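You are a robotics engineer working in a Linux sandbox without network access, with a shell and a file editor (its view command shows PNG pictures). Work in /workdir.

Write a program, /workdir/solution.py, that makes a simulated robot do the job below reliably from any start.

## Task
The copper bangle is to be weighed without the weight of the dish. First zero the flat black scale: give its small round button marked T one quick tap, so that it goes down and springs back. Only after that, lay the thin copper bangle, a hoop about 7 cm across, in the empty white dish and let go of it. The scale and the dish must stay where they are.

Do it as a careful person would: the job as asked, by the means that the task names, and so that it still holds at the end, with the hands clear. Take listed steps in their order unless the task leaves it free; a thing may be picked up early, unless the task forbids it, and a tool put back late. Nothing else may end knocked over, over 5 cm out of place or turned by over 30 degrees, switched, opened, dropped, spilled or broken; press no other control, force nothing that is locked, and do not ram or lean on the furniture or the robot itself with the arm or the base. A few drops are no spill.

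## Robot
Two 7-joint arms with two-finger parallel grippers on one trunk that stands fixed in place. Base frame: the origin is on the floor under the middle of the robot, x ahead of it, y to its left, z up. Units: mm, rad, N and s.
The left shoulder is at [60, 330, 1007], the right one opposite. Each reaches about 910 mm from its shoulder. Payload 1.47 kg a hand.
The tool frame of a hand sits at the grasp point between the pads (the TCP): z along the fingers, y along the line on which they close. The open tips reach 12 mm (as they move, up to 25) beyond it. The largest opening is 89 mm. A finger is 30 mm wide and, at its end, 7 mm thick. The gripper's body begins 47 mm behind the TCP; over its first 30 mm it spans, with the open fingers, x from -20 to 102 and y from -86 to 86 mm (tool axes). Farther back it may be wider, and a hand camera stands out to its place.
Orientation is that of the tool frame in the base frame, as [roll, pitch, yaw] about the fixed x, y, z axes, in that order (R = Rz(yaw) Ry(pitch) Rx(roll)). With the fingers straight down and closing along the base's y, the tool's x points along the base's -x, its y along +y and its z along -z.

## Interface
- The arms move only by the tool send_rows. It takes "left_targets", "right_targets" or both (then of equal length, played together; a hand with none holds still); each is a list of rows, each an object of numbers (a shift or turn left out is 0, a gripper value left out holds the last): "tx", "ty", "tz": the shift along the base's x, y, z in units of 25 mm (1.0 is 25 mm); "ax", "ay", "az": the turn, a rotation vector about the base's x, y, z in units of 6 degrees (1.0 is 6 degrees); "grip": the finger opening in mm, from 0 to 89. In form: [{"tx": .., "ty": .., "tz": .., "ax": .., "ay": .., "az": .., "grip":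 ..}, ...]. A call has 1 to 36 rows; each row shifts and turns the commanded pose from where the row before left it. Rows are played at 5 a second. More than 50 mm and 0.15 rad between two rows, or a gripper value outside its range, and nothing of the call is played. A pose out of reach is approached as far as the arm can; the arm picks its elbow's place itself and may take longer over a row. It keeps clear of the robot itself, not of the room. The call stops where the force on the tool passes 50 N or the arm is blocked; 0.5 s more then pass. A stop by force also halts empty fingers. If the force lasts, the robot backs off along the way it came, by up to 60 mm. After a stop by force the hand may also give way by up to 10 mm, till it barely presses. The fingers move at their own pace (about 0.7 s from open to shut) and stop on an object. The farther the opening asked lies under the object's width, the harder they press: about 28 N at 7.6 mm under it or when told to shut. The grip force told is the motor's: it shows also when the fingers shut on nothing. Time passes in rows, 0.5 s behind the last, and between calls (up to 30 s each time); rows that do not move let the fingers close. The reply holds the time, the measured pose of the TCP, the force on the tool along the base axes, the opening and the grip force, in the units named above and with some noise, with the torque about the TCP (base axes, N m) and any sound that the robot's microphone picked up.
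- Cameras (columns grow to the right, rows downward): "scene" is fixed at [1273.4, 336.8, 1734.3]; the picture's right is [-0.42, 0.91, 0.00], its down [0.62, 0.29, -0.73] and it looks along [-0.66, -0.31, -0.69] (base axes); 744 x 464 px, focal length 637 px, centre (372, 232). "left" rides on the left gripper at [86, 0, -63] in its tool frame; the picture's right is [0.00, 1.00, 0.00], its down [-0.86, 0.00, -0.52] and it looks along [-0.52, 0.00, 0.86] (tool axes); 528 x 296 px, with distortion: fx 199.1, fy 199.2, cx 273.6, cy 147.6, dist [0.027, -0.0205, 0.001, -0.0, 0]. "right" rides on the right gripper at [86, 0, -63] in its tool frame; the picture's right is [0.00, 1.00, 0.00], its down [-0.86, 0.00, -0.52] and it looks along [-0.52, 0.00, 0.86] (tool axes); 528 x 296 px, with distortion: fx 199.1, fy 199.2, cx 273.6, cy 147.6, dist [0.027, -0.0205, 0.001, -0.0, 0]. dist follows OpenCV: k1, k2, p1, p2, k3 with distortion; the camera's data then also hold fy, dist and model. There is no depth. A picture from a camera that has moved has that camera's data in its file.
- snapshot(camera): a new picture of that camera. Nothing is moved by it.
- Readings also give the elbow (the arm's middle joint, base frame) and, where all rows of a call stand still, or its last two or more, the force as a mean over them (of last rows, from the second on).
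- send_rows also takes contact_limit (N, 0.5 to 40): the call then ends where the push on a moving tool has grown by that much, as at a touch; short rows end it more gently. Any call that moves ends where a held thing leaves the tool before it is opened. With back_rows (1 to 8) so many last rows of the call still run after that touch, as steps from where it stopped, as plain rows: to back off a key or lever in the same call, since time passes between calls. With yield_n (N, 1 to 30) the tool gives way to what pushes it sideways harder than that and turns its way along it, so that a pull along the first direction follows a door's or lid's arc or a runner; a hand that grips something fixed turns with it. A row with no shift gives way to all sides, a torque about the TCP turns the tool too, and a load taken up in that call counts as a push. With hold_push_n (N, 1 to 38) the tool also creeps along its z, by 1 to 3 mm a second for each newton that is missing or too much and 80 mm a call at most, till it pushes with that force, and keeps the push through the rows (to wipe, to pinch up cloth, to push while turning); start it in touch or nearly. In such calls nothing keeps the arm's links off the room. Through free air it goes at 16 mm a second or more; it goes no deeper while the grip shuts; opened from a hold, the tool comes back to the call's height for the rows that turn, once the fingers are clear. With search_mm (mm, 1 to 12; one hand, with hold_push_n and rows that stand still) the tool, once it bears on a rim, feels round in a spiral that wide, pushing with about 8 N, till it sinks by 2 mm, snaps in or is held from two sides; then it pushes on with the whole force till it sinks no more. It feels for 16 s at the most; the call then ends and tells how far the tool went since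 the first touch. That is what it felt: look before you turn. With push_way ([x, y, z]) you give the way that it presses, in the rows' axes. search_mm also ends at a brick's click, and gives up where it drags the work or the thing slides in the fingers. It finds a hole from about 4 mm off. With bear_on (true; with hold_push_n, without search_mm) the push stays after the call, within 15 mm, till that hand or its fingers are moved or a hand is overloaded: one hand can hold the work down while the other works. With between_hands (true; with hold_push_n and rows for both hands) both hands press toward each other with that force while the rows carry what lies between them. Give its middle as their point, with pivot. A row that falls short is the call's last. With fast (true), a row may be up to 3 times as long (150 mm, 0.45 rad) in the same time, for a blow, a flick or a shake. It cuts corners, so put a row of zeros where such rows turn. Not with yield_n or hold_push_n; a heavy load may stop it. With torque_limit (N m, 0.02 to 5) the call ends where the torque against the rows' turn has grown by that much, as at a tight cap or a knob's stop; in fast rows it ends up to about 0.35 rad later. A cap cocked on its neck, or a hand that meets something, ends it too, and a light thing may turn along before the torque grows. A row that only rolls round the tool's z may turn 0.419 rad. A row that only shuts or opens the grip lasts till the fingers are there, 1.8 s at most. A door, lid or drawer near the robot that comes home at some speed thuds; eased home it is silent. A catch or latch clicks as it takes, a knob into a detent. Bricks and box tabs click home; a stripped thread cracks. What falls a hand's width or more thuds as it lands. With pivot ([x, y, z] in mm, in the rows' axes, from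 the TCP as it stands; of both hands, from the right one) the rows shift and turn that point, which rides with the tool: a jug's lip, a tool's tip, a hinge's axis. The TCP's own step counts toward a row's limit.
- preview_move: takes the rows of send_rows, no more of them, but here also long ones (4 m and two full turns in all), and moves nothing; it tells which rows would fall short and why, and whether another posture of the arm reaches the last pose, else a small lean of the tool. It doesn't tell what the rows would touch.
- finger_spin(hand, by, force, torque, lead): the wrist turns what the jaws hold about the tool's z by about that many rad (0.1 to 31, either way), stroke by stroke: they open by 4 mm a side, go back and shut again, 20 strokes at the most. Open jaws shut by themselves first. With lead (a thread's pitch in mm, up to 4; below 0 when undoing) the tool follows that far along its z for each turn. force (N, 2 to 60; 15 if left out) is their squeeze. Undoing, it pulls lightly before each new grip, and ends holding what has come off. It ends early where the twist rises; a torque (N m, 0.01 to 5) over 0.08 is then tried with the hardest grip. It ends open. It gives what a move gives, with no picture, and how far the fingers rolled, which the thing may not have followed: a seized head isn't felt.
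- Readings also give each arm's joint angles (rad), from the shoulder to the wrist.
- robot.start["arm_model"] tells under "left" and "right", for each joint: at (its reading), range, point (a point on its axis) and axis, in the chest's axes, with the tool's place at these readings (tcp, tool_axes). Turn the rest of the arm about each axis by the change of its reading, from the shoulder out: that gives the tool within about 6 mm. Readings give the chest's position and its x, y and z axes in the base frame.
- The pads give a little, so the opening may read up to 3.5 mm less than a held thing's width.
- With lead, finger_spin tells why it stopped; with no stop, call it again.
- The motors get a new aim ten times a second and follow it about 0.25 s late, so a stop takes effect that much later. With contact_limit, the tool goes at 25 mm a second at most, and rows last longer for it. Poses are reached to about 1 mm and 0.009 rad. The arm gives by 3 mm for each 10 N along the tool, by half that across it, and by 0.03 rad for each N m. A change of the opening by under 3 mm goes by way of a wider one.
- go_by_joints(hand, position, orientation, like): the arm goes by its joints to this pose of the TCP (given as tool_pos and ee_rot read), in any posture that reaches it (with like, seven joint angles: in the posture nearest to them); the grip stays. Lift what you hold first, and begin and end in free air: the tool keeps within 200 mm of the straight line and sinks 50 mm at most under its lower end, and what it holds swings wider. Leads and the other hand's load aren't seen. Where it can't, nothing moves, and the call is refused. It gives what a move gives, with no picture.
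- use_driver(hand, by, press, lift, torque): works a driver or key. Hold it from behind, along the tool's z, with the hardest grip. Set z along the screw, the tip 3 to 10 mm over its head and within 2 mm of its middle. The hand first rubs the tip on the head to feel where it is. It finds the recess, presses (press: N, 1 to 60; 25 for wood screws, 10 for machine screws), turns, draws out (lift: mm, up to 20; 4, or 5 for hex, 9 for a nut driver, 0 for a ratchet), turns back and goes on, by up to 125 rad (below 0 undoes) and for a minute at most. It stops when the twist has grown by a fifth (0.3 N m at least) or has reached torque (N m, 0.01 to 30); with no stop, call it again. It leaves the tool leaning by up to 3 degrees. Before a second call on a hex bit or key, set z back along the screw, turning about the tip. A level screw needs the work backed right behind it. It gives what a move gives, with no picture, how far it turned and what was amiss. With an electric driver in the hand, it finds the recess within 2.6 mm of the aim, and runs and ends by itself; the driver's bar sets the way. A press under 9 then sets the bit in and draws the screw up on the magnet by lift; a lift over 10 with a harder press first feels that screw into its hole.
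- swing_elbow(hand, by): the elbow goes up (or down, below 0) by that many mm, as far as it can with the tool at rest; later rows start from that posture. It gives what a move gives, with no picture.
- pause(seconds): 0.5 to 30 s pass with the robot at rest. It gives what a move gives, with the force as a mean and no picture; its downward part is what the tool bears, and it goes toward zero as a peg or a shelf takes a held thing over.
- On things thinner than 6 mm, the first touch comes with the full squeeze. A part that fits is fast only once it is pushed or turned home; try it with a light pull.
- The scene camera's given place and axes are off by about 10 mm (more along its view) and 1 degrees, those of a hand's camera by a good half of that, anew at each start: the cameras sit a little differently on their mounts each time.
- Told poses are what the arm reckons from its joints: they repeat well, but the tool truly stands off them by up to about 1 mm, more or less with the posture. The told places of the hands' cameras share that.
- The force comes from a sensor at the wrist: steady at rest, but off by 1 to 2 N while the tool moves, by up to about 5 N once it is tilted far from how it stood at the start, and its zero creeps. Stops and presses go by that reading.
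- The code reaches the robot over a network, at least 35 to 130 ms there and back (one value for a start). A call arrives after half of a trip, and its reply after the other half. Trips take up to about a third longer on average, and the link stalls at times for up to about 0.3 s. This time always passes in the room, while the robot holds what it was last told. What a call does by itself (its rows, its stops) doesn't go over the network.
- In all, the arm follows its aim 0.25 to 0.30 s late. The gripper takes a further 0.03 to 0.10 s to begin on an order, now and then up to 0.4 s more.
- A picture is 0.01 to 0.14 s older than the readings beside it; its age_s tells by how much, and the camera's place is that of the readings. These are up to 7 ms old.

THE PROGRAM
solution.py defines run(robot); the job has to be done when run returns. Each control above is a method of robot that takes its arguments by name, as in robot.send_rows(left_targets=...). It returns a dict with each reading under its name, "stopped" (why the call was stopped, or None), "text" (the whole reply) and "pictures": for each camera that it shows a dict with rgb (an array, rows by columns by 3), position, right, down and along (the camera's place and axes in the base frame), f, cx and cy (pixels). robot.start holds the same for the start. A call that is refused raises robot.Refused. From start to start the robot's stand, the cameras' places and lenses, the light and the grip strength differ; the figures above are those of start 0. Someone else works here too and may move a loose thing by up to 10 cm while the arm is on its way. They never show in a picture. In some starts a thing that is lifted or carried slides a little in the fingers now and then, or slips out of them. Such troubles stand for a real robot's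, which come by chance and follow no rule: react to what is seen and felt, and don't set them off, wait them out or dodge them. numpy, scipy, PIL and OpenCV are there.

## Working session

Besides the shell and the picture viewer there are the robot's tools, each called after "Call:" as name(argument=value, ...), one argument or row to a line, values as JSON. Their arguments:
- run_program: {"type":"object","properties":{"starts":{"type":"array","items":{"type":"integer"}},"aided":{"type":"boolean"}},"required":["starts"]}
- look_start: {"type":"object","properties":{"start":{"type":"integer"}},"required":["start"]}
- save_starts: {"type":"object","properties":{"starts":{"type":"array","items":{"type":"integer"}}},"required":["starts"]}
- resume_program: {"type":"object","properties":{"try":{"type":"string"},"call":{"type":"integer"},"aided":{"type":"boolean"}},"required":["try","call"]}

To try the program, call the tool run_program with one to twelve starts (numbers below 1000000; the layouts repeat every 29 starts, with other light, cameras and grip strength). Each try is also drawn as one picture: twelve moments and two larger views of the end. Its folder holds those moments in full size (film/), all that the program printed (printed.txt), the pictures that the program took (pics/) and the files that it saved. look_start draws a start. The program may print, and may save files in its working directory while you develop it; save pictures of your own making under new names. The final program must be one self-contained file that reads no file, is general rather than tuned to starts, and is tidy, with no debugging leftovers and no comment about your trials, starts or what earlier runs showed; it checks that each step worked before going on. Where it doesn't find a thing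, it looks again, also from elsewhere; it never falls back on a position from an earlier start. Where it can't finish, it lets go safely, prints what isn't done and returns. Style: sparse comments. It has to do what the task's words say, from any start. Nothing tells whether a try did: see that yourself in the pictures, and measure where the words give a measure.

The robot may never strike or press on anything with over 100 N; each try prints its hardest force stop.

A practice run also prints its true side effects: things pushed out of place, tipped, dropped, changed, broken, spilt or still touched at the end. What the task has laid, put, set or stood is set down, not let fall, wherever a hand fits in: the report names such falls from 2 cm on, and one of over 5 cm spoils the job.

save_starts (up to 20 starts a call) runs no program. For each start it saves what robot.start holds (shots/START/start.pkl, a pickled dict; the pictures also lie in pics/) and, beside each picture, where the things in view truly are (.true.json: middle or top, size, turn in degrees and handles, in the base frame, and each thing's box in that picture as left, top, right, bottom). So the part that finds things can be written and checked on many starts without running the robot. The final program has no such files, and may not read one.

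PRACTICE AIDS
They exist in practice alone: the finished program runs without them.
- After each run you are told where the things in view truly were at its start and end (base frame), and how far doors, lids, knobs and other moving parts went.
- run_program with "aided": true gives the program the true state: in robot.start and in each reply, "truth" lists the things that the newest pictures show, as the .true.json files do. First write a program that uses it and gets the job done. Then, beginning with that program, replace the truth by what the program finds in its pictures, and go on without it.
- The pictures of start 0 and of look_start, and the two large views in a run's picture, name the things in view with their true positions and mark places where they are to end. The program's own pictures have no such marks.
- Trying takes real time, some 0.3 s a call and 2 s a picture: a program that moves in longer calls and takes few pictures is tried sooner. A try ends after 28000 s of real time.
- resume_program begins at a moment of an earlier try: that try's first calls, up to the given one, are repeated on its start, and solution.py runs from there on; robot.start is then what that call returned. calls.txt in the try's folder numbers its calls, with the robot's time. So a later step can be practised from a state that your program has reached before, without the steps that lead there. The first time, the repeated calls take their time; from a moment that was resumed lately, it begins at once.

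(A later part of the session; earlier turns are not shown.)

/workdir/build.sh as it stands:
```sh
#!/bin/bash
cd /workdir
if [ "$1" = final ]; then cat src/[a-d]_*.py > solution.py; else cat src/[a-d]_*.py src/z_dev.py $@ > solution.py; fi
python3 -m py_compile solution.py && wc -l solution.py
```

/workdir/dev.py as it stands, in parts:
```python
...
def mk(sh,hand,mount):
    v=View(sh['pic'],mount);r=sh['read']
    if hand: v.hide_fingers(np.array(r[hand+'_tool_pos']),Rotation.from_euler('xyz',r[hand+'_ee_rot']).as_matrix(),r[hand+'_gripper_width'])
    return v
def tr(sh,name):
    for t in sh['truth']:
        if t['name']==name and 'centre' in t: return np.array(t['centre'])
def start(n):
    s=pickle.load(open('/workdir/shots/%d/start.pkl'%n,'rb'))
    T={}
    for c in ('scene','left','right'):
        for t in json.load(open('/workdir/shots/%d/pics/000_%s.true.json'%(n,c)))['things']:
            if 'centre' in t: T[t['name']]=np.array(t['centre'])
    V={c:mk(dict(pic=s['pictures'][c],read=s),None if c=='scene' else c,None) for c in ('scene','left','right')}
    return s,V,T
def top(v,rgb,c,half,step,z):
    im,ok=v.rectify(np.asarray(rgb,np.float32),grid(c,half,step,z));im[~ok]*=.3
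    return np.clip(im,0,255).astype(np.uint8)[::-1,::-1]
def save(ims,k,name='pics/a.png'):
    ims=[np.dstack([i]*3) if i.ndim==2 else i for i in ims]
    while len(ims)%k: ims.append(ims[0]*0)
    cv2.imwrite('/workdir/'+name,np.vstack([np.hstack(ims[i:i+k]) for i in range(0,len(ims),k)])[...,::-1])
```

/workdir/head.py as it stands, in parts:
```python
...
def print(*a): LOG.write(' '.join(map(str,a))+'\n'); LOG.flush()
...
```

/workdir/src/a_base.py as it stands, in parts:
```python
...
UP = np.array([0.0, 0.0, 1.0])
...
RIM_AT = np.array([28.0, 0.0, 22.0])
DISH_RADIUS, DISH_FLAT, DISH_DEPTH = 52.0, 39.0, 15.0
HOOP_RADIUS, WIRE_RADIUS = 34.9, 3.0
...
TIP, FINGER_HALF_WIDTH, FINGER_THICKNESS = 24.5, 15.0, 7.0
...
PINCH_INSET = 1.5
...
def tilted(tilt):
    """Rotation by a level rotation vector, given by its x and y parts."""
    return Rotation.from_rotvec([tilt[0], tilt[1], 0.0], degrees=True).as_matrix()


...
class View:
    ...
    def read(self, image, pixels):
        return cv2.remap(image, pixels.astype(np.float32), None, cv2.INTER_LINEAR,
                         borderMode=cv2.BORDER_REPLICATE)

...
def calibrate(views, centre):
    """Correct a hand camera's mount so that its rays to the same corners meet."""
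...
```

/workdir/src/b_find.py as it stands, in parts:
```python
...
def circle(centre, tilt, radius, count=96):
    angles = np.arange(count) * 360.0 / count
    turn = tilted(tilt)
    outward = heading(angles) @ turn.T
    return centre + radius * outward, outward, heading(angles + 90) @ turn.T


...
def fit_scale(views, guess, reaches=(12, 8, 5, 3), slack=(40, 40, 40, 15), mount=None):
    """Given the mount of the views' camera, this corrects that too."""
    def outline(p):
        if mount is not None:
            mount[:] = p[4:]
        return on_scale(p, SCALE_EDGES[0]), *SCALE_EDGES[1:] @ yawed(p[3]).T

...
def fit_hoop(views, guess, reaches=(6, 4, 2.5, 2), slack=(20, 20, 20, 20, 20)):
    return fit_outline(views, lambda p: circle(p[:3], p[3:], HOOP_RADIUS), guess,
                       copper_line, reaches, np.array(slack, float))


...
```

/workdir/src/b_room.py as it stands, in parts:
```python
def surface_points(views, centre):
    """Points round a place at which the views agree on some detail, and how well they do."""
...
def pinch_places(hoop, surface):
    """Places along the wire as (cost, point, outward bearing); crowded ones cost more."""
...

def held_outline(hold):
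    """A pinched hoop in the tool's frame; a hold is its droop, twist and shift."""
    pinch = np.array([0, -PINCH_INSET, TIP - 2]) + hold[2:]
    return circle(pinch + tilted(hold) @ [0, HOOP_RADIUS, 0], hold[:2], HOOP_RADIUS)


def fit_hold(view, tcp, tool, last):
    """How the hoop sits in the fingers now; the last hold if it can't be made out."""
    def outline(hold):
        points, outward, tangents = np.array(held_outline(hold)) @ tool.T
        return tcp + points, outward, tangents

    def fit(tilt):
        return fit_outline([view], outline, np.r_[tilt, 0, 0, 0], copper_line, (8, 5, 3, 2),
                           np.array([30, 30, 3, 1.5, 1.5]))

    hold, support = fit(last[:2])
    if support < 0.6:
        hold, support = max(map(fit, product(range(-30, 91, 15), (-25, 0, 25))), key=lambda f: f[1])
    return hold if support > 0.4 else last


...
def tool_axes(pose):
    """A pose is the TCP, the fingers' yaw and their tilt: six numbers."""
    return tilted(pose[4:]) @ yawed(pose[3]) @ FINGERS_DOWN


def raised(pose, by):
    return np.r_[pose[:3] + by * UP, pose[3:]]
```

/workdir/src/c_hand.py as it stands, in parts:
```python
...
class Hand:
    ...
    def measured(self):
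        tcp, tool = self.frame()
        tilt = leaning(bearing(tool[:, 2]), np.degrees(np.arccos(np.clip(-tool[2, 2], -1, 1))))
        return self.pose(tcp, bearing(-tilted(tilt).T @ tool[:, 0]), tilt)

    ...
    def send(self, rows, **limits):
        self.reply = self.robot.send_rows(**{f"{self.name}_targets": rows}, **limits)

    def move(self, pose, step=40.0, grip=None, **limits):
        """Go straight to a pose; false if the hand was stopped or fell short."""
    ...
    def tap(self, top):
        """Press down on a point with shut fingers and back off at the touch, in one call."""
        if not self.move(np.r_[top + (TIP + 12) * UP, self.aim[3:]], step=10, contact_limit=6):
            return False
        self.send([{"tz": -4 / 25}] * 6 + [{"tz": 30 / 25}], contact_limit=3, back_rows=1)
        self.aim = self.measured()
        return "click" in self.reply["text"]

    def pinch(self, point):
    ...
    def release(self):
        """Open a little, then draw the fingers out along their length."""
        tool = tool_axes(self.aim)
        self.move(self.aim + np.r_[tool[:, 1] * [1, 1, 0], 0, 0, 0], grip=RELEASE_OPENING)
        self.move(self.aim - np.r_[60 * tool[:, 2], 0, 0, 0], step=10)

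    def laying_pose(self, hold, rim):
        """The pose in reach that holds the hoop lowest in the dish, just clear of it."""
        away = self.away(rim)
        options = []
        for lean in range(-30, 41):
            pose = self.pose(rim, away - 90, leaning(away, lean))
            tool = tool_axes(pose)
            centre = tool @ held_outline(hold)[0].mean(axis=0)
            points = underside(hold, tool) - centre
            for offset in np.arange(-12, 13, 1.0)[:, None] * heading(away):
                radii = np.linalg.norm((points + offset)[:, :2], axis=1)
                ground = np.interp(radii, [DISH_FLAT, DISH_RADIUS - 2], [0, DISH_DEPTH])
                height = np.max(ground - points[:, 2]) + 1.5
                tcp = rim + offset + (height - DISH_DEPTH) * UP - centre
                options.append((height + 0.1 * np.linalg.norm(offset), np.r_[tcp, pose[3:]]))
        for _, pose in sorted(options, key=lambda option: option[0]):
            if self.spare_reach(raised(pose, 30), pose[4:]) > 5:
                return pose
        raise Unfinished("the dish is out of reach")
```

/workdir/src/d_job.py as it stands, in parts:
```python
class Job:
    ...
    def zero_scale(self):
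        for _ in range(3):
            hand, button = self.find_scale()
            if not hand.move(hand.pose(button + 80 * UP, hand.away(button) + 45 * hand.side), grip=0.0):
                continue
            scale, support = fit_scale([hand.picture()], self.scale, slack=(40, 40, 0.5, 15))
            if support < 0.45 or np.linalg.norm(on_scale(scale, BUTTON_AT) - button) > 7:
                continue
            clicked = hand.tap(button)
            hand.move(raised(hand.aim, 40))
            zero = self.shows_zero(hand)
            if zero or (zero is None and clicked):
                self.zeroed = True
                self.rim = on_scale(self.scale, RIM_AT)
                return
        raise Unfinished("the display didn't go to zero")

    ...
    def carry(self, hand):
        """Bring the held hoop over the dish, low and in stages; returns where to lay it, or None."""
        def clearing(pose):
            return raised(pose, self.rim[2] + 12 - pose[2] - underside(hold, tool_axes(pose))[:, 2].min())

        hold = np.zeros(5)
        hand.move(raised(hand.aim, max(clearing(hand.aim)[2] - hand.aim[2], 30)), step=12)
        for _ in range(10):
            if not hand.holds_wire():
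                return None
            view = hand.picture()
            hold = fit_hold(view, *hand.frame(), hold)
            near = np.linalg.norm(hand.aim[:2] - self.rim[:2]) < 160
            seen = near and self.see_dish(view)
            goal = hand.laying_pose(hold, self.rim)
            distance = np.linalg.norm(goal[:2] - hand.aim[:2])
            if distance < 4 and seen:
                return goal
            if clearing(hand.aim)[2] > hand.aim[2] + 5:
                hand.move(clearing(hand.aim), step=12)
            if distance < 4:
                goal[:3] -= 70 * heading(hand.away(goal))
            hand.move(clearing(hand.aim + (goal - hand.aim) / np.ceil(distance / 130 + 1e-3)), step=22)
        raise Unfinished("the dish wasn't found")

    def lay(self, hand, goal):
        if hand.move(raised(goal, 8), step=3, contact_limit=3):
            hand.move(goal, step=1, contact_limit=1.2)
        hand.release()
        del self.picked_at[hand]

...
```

```bash
cd /workdir && cut -c1-230 runs/008_start14/log.txt; ls runs/008_start14 runs/008_start14/pics | head -50
```

```text
1 go l 2.0 [399.5, 399.9, 1054.4] [-0.1, -0.4, 0.1] 88.8 
2 go r 4.4 [400.0, -400.0, 1002.9] [0.1, 0.4, 0.1] 88.8 
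3 snap 0 scene [('copper bangle', [547.0, 250.0, 756.0], 0), ('trinket dish', [648.0, -170.0, 779.0], 0)]
  search_scale ((0.78 [ 649. -133.  825.    0.]) (0.67 [ 558. -273.  650.    0.]) (0.39 [523. -21. 600.   0.]))  1.7s
4 go r 11.4 [651.4, -140.8, 999.0] [0.1, -0.1, 0.2] 88.8 
5 snap 1 right [('copper bangle', [547.0, 250.0, 756.0], 0), ('trinket dish', [648.0, -170.0, 779.0], 0)]
  search_scale ((0.77 [ 619. -173.  765.    0.]) (0.45 [ 664.   -8.  861. -180.]) (0.34 [ 519. -173.  765. -180.]))  0.7s
  fit_scale ([ 617.5 -169.5  764.5    0.4] 0.89) mount [0. 0. 0. 0. 0. 0.] 0.0s
6 se r 13.6 [587.9, -184.0, 902.0] [-0.4, 0.3, 0.3] 0.0 
7 snap 2 right [('copper bangle', [547.0, 250.0, 756.0], 0), ('trinket dish', [648.0, -170.0, 779.0], 0)]
8 se r 16.4 [579.5, -187.6, 895.3] [0.3, 0.1, 0.1] 0.0 
9 snap 3 right [('copper bangle', [547.0, 250.0, 756.0], 0), ('trinket dish', [648.0, -170.0, 779.0], 0)]
10 se r 19.5 [587.9, -192.1, 917.9] [0.3, 0.1, -0.1] 0.0 
11 snap 4 right [('copper bangle', [547.0, 250.0, 756.0], 0), ('trinket dish', [648.0, -170.0, 779.0], 0)]
12 se r 22.5 [595.6, -195.7, 895.5] [-0.5, 0.4, 0.1] 0.0 
13 snap 5 right [('copper bangle', [547.0, 250.0, 756.0], 0), ('trinket dish', [648.0, -170.0, 779.0], 0)]
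  fit_scale ([ 619.8 -172.1  764.5   -0.4] 0.99) mount [-3.4 -5.6  0.  -0.4  0.3  1. ] 0.2s
  find_button [ 534.5 -226.6  767.5]  0.0s
14 se r 24.2 [535.0, -227.9, 848.0] [0.1, 0.0, 0.2] 0.0 
15 snap 6 right [('copper bangle', [547.0, 250.0, 756.0], 0), ('trinket dish', [648.0, -170.0, 779.0], 0)]
  fit_scale ([ 619.3 -172.2  765.4   -0.6] 0.85) mount [-3.4 -5.6  0.  -0.4  0.3  1. ] 0.0s
16 se r 26.6 [534.7, -227.9, 804.5] [0.2, 0.2, 0.3] 0.0 
17 se r 28.9 [534.3, -227.6, 821.9] [0.0, -0.2, 0.2] 0.0 ['a touch in row 5; it went on from row 7', 'heard: click']
  tap True [ 534.5 -226.6  767.5] 0.0s
18 se r 29.7 [534.9, -228.2, 863.3] [0.6, 0.1, 0.2] 0.0 
19 se r 31.1 [587.9, -210.8, 876.8] [-0.3, 0.4, -0.1] 0.0 
20 snap 7 right [('copper bangle', [547.0, 250.0, 756.0], 0), ('trinket dish', [648.0, -170.0, 779.0], 0)]
  fit_scale ([ 619.6 -171.6  764.8   -0.4] 0.94) mount [-3.4 -5.6  0.  -0.4  0.3  1. ] 0.0s
  text_length 28.50  0.0s
  shows_zero True  0.0s
21 se r 32.7 [587.8, -210.3, 1003.5] [-0.6, 0.4, -0.3] 0.0 
22 go r 35.3 [400.7, -399.6, 1002.6] [-0.4, 0.2, 0.0] 0.0 
23 snap 8 scene [('copper bangle', [547.0, 250.0, 756.0], 0), ('trinket dish', [648.0, -170.0, 779.0], 0)]
  search_hoop ((0.96 [546.  256.  764.5   0.    0. ]) (0.60 [526.  164.  752.5   0.    0. ]) (0.60 [524.  118.  752.5   0.    0. ]))  0.7s
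24 go l 41.3 [547.4, 264.8, 926.4] [-0.3, -0.2, 0.1] 88.8 
25 snap 9 left [('copper bangle', [547.0, 250.0, 756.0], 0), ('trinket dish', [648.0, -170.0, 779.0], 0)]
  search_hoop ((0.98 [546.  258.  761.5  10.4  -6. ]) (0.82 [536.  140.  749.5  38.    0. ]) (0.81 [544.  160.  791.5  32.9 -19. ]))  0.3s
26 se l 42.9 [542.9, 237.5, 846.6] [0.3, 0.2, 0.1] 0.0 
27 snap 10 left [('copper bangle', [547.0, 250.0, 756.0], 0), ('trinket dish', [648.0, -170.0, 779.0], 0)]
28 se l 45.7 [524.8, 253.5, 838.3] [0.0, -0.4, 0.1] 0.0 
29 snap 11 left [('copper bangle', [547.0, 250.0, 756.0], 0), ('trinket dish', [648.0, -170.0, 779.0], 0)]
30 se l 48.8 [535.0, 276.0, 863.2] [-0.1, 0.1, -0.1] 0.0 
31 snap 12 left [('copper bangle', [547.0, 250.0, 756.0], 0), ('trinket dish', [648.0, -170.0, 779.0], 0)]
32 se l 51.8 [560.2, 274.2, 838.1] [0.7, 0.2, 0.3] 0.0 
33 snap 13 left [('copper bangle', [547.0, 250.0, 756.0], 0), ('trinket dish', [648.0, -170.0, 779.0], 0)]
  calibrate True mount [ 1.7  4.3 -4.5 -0.2 -0.3  1. ] 0.2s
  search_hoop ((0.91 [546.  250.  752.5   0.    0. ]) (0.29 [576.  270.  758.5  10.4   6. ]) (0.27 [574.  208.  758.5  10.4  -6. ]))  0.2s
  fit_hoop ([545.8 250.2 755.5   0.1  -0.1] 0.90)  0.1s
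34 se l 55.7 [575.6, 266.9, 830.2] [-0.3, 0.0, -0.1] 20.1 
35 snap 14 left [('copper bangle', [547.0, 250.0, 756.0], 0), ('trinket dish', [648.0, -170.0, 779.0], 0)]
  fit_hoop ([546.2 250.9 755.5   0.1  -0. ] 0.90)  0.0s
36 se l 59.4 [575.5, 267.6, 788.5] [-0.4, -0.2, -0.1] 20.1 
37 se l 62.4 [575.6, 267.1, 779.1] [0.1, -0.2, 0.9] 20.1 ["stopped in row 12 (left hand): the force on the tool changed by as much as was asked; the commanded pose now lies on the row's lin"]
38 se l 63.2 [575.6, 267.1, 779.1] [-0.2, 0.1, 2.2] 20.1 
39 se l 64.4 [575.5, 266.6, 778.9] [-0.2, 0.0, 2.4] 8.7 
  pinch True [574.8 266.9 755.6] 0.0s
  pick True  0.5s
40 se l 65.8 [574.8, 266.5, 823.7] [0.1, -0.1, 0.0] 8.7 
41 snap 15 left [('copper bangle', [547.0, 250.0, 801.0], 1), ('trinket dish', [648.0, -170.0, 779.0], 0)]
  fit_hold [ 1.4 -2.8 -3.8 -0.4  1.6]  0.0s
  laying_pose [ 631.2 -153.   801.5  229.5   -5.2   -6.1]  0.1s
42 se l 67.7 [589.0, 161.6, 826.6] [0.4, 0.0, -0.1] 8.7 
43 snap 16 left [('copper bangle', [572.0, 133.0, 804.0], 2), ('trinket dish', [648.0, -170.0, 779.0], 0)]
  fit_hold [ 1.7 -4.9 -6.2  0.8  3.9]  0.0s
  laying_pose [ 631.5 -150.2  804.4  229.5   -5.2   -6.1]  0.1s
44 se l 69.4 [603.4, 59.1, 828.2] [-0.1, 0.3, -0.5] 8.7 
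45 snap 17 left [('copper bangle', [602.0, 25.0, 808.0], 4), ('trinket dish', [648.0, -170.0, 779.0], 0)]
  fit_hold [ 2.9 -3.5 -3.6 -0.   0.2]  0.0s
  laying_pose [ 630.6 -152.8  801.2  229.5   -5.8   -6.8]  0.1s
46 se l 71.2 [616.6, -47.5, 823.9] [0.0, 0.5, -0.6] 8.7 
47 snap 18 left [('copper bangle', [631.0, -80.0, 806.0], 6), ('trinket dish', [648.0, -170.0, 779.0], 0)]
  fit_hold [ 0.2 -2.1 -4.1 -1.2  2.3]  0.0s
  locate_dish ([ 646.5 -168.7  789.6] 0.82)  0.1s
  laying_pose [ 630.  -149.3  801.3  229.6   -4.5   -5.3]  0.1s
48 se l 73.2 [629.6, -149.7, 825.7] [0.7, 0.3, -0.2] 8.7 
49 snap 19 left [('copper bangle', [657.0, -173.0, 806.0], 3), ('trinket dish', [648.0, -170.0, 779.0], 0)]
  fit_hold [ 4.9 -2.8 -3.2 -1.8  1.2]  0.0s
  locate_dish ([ 646.8 -169.4  788.4] 1.00)  0.1s
  laying_pose [ 628.7 -149.7  802.9  229.6   -4.5   -5.3]  0.1s
50 se l 75.2 [628.9, -150.4, 810.9] [0.0, 0.4, 0.0] 8.7 
51 se l 77.6 [628.6, -150.2, 803.4] [0.1, -0.3, 0.2] 8.7 ["stopped in row 8 (left hand): the force on the tool changed by as much as was asked; the commanded pose now lies on the row's line"]
52 se l 79.0 [629.3, -151.1, 803.6] [-0.2, 0.5, 0.2] 13.5 
53 se l 81.2 [624.0, -145.7, 863.3] [0.2, 0.1, -0.6] 13.5 
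54 snap 20 left [('copper bangle', [645.0, -166.0, 777.0], 0), ('trinket dish', [644.0, -166.0, 779.0], 0)]
  locate_dish ([ 642.8 -164.6  788.9] 1.00)  0.0s
  search_hoop ((0.79 [ 642.8 -168.6  774.5    0.     0. ]) (0.21 [ 660.8 -194.6  774.5    0.     0. ]) (0.11 [ 612.8 -184.6  774.5    0.     0. ]))  0.0s
  fit_hoop ([ 641.4 -167.8  772.8   -5.7    0.1] 0.93)  0.0s
  sees_it_laid True  0.1s
55 se l 84.0 [574.6, -104.5, 1054.1] [0.1, 0.2, 0.0] 13.5 
56 go l 89.9 [400.4, 399.8, 1055.0] [0.3, -0.1, 0.1] 13.5 
runs/008_start14:
calls.txt
film
film.png
log.txt
pics
printed.txt
shots.pkl
solution.py

runs/008_start14/pics:
000_left.json
000_left.png
000_right.json
000_right.png
000_scene.json
000_scene.png
003_scene.json
003_scene.png
006_right.json
006_right.png
008_right.json
008_right.png
011_right.json
011_right.png
013_right.json
013_right.png
016_right.json
016_right.png
018_right.json
018_right.png
024_right.json
024_right.png
028_scene.json
028_scene.png
031_left.json
031_left.png
033_left.json
033_left.png
035_left.json
035_left.png
038_left.json
038_left.png
040_left.json
040_left.png
043_left.json
043_left.png
050_left.json
050_left.png
053_left.json
```

View /workdir/runs/008_start14/film.png

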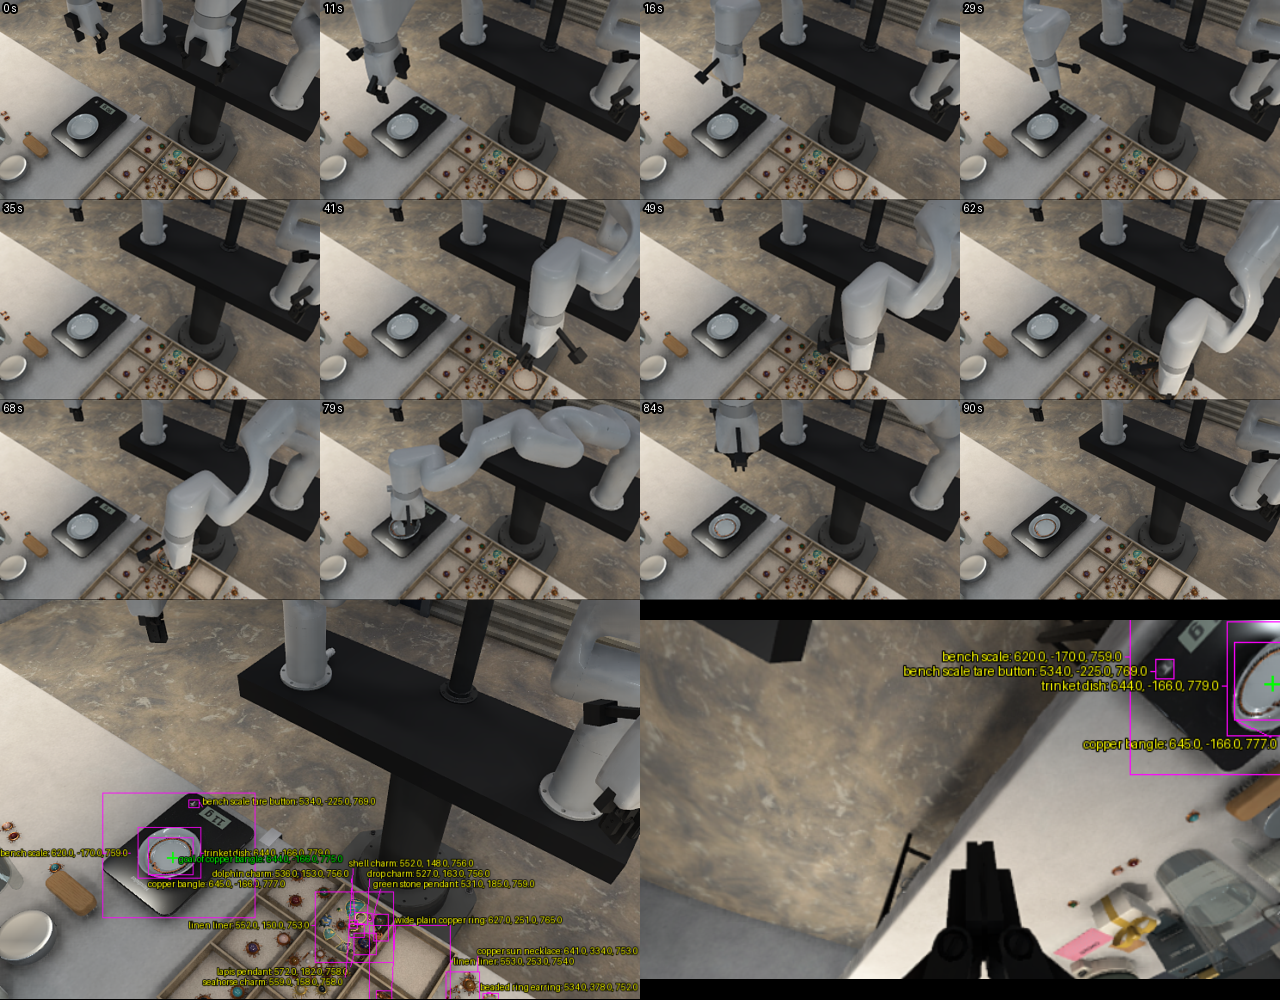

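```bash
cd /workdir && for s in 3 8 10 12; do grep -A6 "snap carry3" runs/007_start$s/log.txt | cut -c1-200 | sed "s/('bench scale'[^)]*)//"; grep "snap after" runs/007_start$s/log.txt| sed "s/('bench scale'[^)]*)//"; echo; done; grep -E "tap|17 se|fit_scale|fit_hoop|pinch|laying|locate|^5[0-3] " runs/008_start13/log.txt | cut -c1-150
```

```text
snap carry3 [('copper bangle', [704.0, -175.0, 821.0], 12), , ('trinket dish', [698.0, -170.0, 779.0], 0)]
l 39.1 [674.6, -151.4, 813.0] [-0.1, 0.3, -0.1] 8.4 18.5 []
l 41.4 [674.9, -151.1, 804.6] [-0.1, 0.2, 0.0] 8.4 18.4 []
snap touch [('copper bangle', [704.0, -175.0, 791.0], 12), , ('trinket dish', [698.0, -170.0, 779.0], 0)]
l 42.9 [675.8, -151.9, 805.7] [-0.5, 0.1, 1.2] 13.6 0.0 []
snap open [('copper bangle', [703.0, -174.0, 781.0], 5), , ('trinket dish', [697.0, -169.0, 779.0], 0)]
l 45.1 [660.9, -141.3, 862.5] [-0.1, 0.1, -0.3] 13.6 0.1 []
snap after [('copper bangle', [698.0, -170.0, 777.0], 0), , ('trinket dish', [697.0, -169.0, 779.0], 0)]

snap carry3 [('copper bangle', [654.0, -225.0, 822.0], 12), , ('trinket dish', [648.0, -220.0, 779.0], 0)]
l 39.1 [626.9, -199.4, 814.5] [0.7, -0.1, -0.1] 8.6 27.8 []
l 41.3 [626.8, -199.7, 806.3] [0.8, -0.1, -0.2] 8.6 27.4 []
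snap touch [('copper bangle', [654.0, -225.0, 792.0], 12), , ('trinket dish', [648.0, -220.0, 779.0], 0)]
l 43.2 [626.9, -199.7, 806.5] [0.8, 0.0, 1.6] 14.0 0.1 []
snap open [('copper bangle', [651.0, -222.0, 779.0], 3), , ('trinket dish', [647.0, -219.0, 779.0], 0)]
l 45.3 [615.4, -188.8, 862.8] [0.5, -0.2, 0.1] 14.4 0.1 []
snap after [('copper bangle', [648.0, -220.0, 777.0], 0), , ('trinket dish', [646.0, -218.0, 779.0], 0)]

snap carry3 [('copper bangle', [654.0, -177.0, 819.0], 13), , ('trinket dish', [648.0, -170.0, 779.0], 0)]
l 38.6 [626.8, -152.8, 811.6] [-0.3, 0.2, 0.4] 8.4 20.9 []
l 40.8 [626.6, -152.5, 804.1] [0.1, 0.1, 0.5] 8.4 20.5 []
snap touch [('copper bangle', [654.0, -176.0, 789.0], 13), , ('trinket dish', [648.0, -170.0, 779.0], 0)]
l 42.3 [627.1, -152.9, 804.2] [-0.6, 0.0, 1.1] 13.7 0.4 []
snap open [('copper bangle', [653.0, -174.0, 781.0], 5), , ('trinket dish', [648.0, -170.0, 779.0], 0)]
l 44.2 [617.5, -145.8, 862.9] [0.4, -0.1, 0.1] 13.7 0.1 []
snap after [('copper bangle', [650.0, -171.0, 777.0], 0), , ('trinket dish', [647.0, -169.0, 779.0], 0)]

snap carry3 [('copper bangle', [654.0, -226.0, 823.0], 17), , ('trinket dish', [648.0, -220.0, 779.0], 0)]
l 37.1 [626.8, -200.8, 813.5] [0.0, 0.1, -0.4] 8.3 27.5 []
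l 39.3 [627.0, -200.9, 805.4] [-0.1, 0.2, -0.5] 8.3 27.7 []
snap touch [('copper bangle', [654.0, -226.0, 792.0], 17), , ('trinket dish', [648.0, -220.0, 779.0], 0)]
l 40.5 [627.3, -201.8, 806.1] [-0.6, 0.0, 1.5] 14.4 0.0 []
snap open [('copper bangle', [652.0, -224.0, 781.0], 6), , ('trinket dish', [646.0, -219.0, 779.0], 0)]
l 42.6 [615.2, -190.2, 862.3] [-0.3, 0.2, -0.3] 14.4 0.1 []
snap after [('copper bangle', [648.0, -220.0, 777.0], 0), , ('trinket dish', [646.0, -219.0, 779.0], 0)]

  fit_scale ([ 673.2 -120.8  759.8    0. ] 0.95) mount [0. 0. 0. 0. 0. 0.] 0.0s
  fit_scale ([ 671.1 -119.8  764.8    0.1] 0.99) mount [ 0.9  0.7 -1.6 -0.4  0.1 -0.1] 0.2s
  fit_scale ([ 670.4 -119.1  765.5   -0.1] 0.91) mount [ 0.9  0.7 -1.6 -0.4  0.1 -0.1] 0.0s
17 se r 29.6 [586.9, -174.6, 822.3] [-0.1, -0.2, -0.2] 0.0 ['a touch in row 5; it went on from row 7', 'heard: click']
  tap True [ 587.4 -175.9  767.8] 0.0s
  fit_scale ([ 671.1 -119.8  765.    -0. ] 0.90) mount [ 0.9  0.7 -1.6 -0.4  0.1 -0.1] 0.0s
  fit_hoop ([598.  299.4 755.4  -0.4   1.4] 0.90)  0.1s
  fit_hoop ([597.5 299.2 755.3  -0.4   1.4] 0.90)  0.0s
  pinch True [625.3 318.5 754.5] 0.0s
  laying_pose [ 678.8 -102.1  802.9  234.9   -5.2   -7.4]  0.1s
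  laying_pose [ 679.  -102.3  801.8  234.9   -5.2   -7.4]  0.1s
  laying_pose [ 679.8 -103.   800.2  234.9   -5.8   -8.2]  0.1s
  locate_dish ([ 698.9 -119.1  789.2] 0.82)  0.1s
  laying_pose [ 679.7 -101.4  802.4  234.9   -5.2   -7.4]  0.1s
50 snap 19 left [('copper bangle', [709.0, -122.0, 811.0], 9), ('trinket dish', [698.0, -120.0, 779.0], 0)]
  locate_dish ([ 698.8 -119.3  788.8] 1.00)  0.0s
  laying_pose [ 679.6 -101.8  801.   234.9   -5.8   -8.2]  0.1s
51 se l 79.4 [679.6, -101.6, 808.9] [-0.4, 0.0, -0.4] 8.8 
52 se l 81.9 [680.0, -101.7, 801.4] [-0.6, 0.1, -0.1] 8.8 ["stopped in row 8 (left hand): the force on the tool changed by as much as was asked; the c
53 se l 83.2 [680.6, -102.2, 801.7] [-0.4, 0.5, 1.2] 13.6 
  locate_dish ([ 698.1 -117.7  789.6] 1.00)  0.0s
  fit_hoop ([ 697.4 -122.8  772.8   -4.4    1.2] 0.93)  0.0s
```

```bash
cd /workdir && cat >> dev.py <<'EOF'
def load(d):
    S=pickle.load(open(d+'/shots.pkl','rb'));M={'left':np.zeros(6),'right':np.zeros(6),'scene':None}
    return S,[mk(s,None if s['cam']=='scene' else s['cam'],M[s['cam']]) for s in S]
EOF
cat > t5.py <<'EOF'
from dev import *
o=[]
for d in sys.argv[1:]:
    S,V=load(d);i=[k for k,s in enumerate(S) if s['cam']=='left'][:5];vs=[V[k] for k in i]
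    c=tr(S[i[1]],'copper bangle')
    calibrate(vs,c+[3,-2,4]);h,_=fit_hoop(vs,np.r_[c,0,0])
    P,W=surface_points(vs,h[:3])
    im=np.zeros((171,171,3),np.uint8);ij=np.round(P[:,:2]-h[:2]+85).astype(int)
    im[ij[:,0],ij[:,1]]=cv2.applyColorMap(np.uint8(np.clip((P[:,2]-746)*255/60,0,255))[:,None],cv2.COLORMAP_JET)[:,0,::-1]*W[:,None]
    o+=[cv2.resize(top(vs[2],S[i[2]]['pic']['rgb'],h,85,1.,771),(480,480)),cv2.resize(im[::-1,::-1],(480,480),interpolation=0)]
    print(' '.join('%d:%d'%(round(b%360),c) for c,p,b in pinch_places(h,(P,W))[::2]))
save(o,4)
EOF
python3 t5.py runs/008*
```

```text
0:54 10:50 20:38 30:25 40:28 50:64 60:110 70:180 80:247 90:272 100:261 110:211 120:174 130:194 140:221 150:274 160:288 170:269 180:264 190:275 200:305 210:309 220:304 230:296 240:290 250:329 260:357 270:370 280:357 290:298 300:210 310:126 320:60 330:33 340:41 350:51
0:34 10:28 20:20 30:13 40:24 50:61 60:118 70:198 80:265 90:296 100:283 110:227 120:188 130:199 140:214 150:254 160:254 170:238 180:240 190:254 200:288 210:330 220:337 230:338 240:340 250:371 260:400 270:414 280:399 290:344 300:245 310:146 320:79 330:41 340:34 350:35
```

View /workdir/pics/a.png

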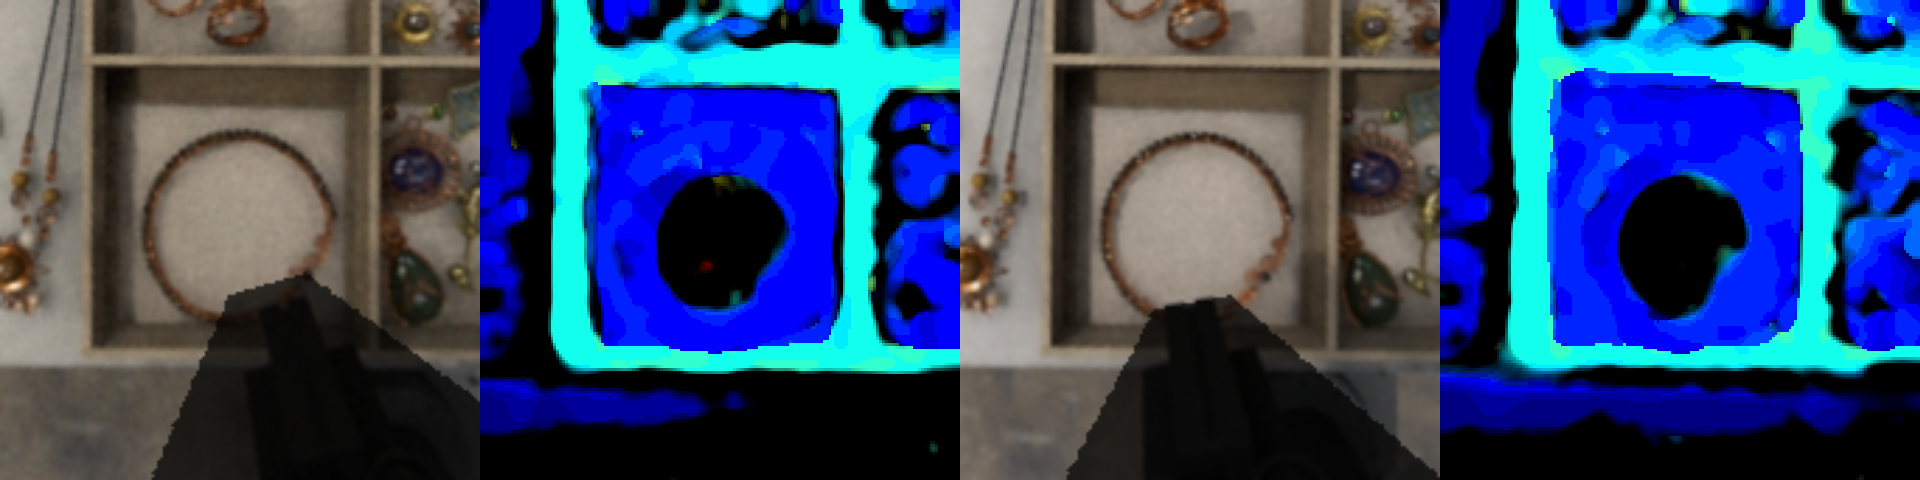

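```bash
cd /workdir && python3 - <<'EOF'
def sub(f,a,b):
    s=open(f).read();assert s.count(a)==1,(f,a,s.count(a));open(f,'w').write(s.replace(a,b))
sub('src/a_base.py','52.0, 39.0, 15.0','52.0, 37.0, 15.0')
sub('src/b_room.py','''def held_outline(hold):
    """A pinched hoop in the tool's frame; a hold is its droop, twist and shift."""
    pinch = np.array([0, -PINCH_INSET, TIP - 2]) + hold[2:]
    return circle(pinch + tilted(hold) @ [0, HOOP_RADIUS, 0], hold[:2], HOOP_RADIUS)''','''def held_outline(hold):
    """A pinched hoop in the tool's frame; a hold is its droop and its twist."""
    pinch = np.array([0, -PINCH_INSET, TIP - 2])
    return circle(pinch + tilted(hold) @ [0, HOOP_RADIUS, 0], hold, HOOP_RADIUS)''')
sub('src/b_room.py','''    def outline(hold):
        points, outward, tangents = np.array(held_outline(hold)) @ tool.T
        return tcp + points, outward, tangents
''','''    def outline(p):
        points, outward, tangents = np.array(held_outline(p[:2])) @ tool.T
        return tcp + tool @ p[2:] + points, outward, tangents
''')
sub('src/b_room.py','fit(last[:2])','fit(last)')
sub('src/b_room.py','return hold if support','return hold[:2] if support')
sub('src/d_job.py','hold = np.zeros(5)','hold = np.zeros(2)')
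sub('src/c_hand.py','''+ 1.5
''','''+ 2
''')
sub('src/c_hand.py','height + 0.1 * np.linalg.norm(offset)','height')
sub('src/c_hand.py','''        """Press down on a point with shut fingers and back off at the touch, in one call."""
        if not self.move(np.r_[top + (TIP + 12) * UP, self.aim[3:]], step=10, contact_limit=6):
            return False
        self.send([{"tz": -4 / 25}] * 6 + [{"tz": 30 / 25}], contact_limit=3, back_rows=1)
        self.aim = self.measured()
        return "click" in self.reply["text"]
''','''        """Press and back off within one call; returns the tip's lowest height if it clicked."""
        if not self.move(np.r_[top + (TIP + 12) * UP, self.aim[3:]], step=10, contact_limit=6):
            return None
        self.send([{"tz": -4 / 25}] * 6 + [{"tz": 30 / 25}], contact_limit=3, back_rows=1)
        self.aim = self.measured()
        return self.aim[2] - 30 - TIP if "click" in self.reply["text"] else None
''')
sub('src/c_hand.py','''self.aim + np.r_[tool[:, 1] * [1, 1, 0], 0, 0, 0], grip''','''self.aim + np.r_[tool[:2, 1], 1, 0, 0, 0], grip''')
sub('src/d_job.py','''            clicked = hand.tap(button)
''','''            clicked_at = hand.tap(button)
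''')
sub('src/d_job.py','''            if zero or (zero is None and clicked):
                self.zeroed = True
''','''            if zero or (zero is None and clicked_at):
                self.zeroed = True
                # The pressed button is flush with the top, and the touch tells its height best.
                self.scale[2] = clicked_at or self.scale[2]
''')
sub('src/d_job.py','''        if hand.move(raised(goal, 8), step=3, contact_limit=3):
            hand.move(goal, step=1, contact_limit=1.2)
''','''        if not (hand.move(raised(goal, 8), step=3, contact_limit=3) and hand.move(goal, step=1, contact_limit=1.2)):
            hand.move(raised(hand.aim, 1.5))
''')
EOF
./build.sh
cat > t7.py <<'EOF'
from dev import *
exec(open('src/c_hand.py').read())
class R: start=pickle.load(open('shots/0/start.pkl','rb'))
for n in('left','right'):
  h=Hand(R,n)
  for rim in ([648,-220,790],[698,-120,790],[648,-170,790],[698,-170,790]):
    for hold in ([0,0],[3,-3],[10,0],[25,0],[-15,0],[60,10]):
        rim=np.array(rim,float)
        try: p=h.laying_pose(np.array(hold,float),rim)
        except Unfinished: print('no');continue
        T=tool_axes(p);tip=p[:3]+24.5*T[:,2];c=p[:3]+T@held_outline(hold)[0].mean(0)
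        print('%.0f/%.0f/%.1f/%.0f'%(np.linalg.norm(p[4:]),np.linalg.norm((tip-rim)[:2]),tip[2],c[2]-777),end='   ')
    print()
EOF
python3 t7.py
cat > lg.sh <<'EOF'
#!/bin/bash
for d in runs/$1_*; do echo "== $d $(cat $d/printed.txt | tail -1 | cut -c1-100)"; grep -E "${2:-tap|calibrate|pinch|fit_hoop|sees_it|REFUSED|left the|thud|short}" $d/log.txt | cut -c1-${3:-120} | sed 's/ [0-9.]*s$//' | tr '\n' '|'; echo; done
EOF
```

```text
901 solution.py
15/20/780.6/14   15/20/780.6/12   17/21/781.3/10   15/29/791.0/9   15/20/780.6/23   40/42/804.3/16   
10/21/780.0/11   11/21/780.4/10   10/25/785.1/10   15/29/791.0/9   10/20/779.4/19   40/42/804.3/16   
8/21/779.8/9   9/22/781.3/10   7/27/786.4/9   15/29/791.0/9   8/19/778.9/17   40/42/804.3/16   
16/21/781.1/15   16/21/781.6/14   17/21/781.3/10   15/29/791.0/9   16/21/781.4/24   40/42/804.3/16   
8/31/787.5/8   4/30/787.3/8   2/30/788.4/9   15/29/791.0/9   19/31/783.7/7   40/42/804.3/16   
8/31/787.5/8   4/30/787.3/8   2/30/788.4/9   15/29/791.0/9   13/27/781.0/8   40/42/804.3/16   
8/31/787.5/8   4/30/787.3/8   2/30/788.4/9   15/29/791.0/9   19/31/783.7/7   40/42/804.3/16   
8/31/787.5/8   4/30/787.3/8   2/30/788.4/9   15/29/791.0/9   16/29/782.4/7   40/42/804.3/16   
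```

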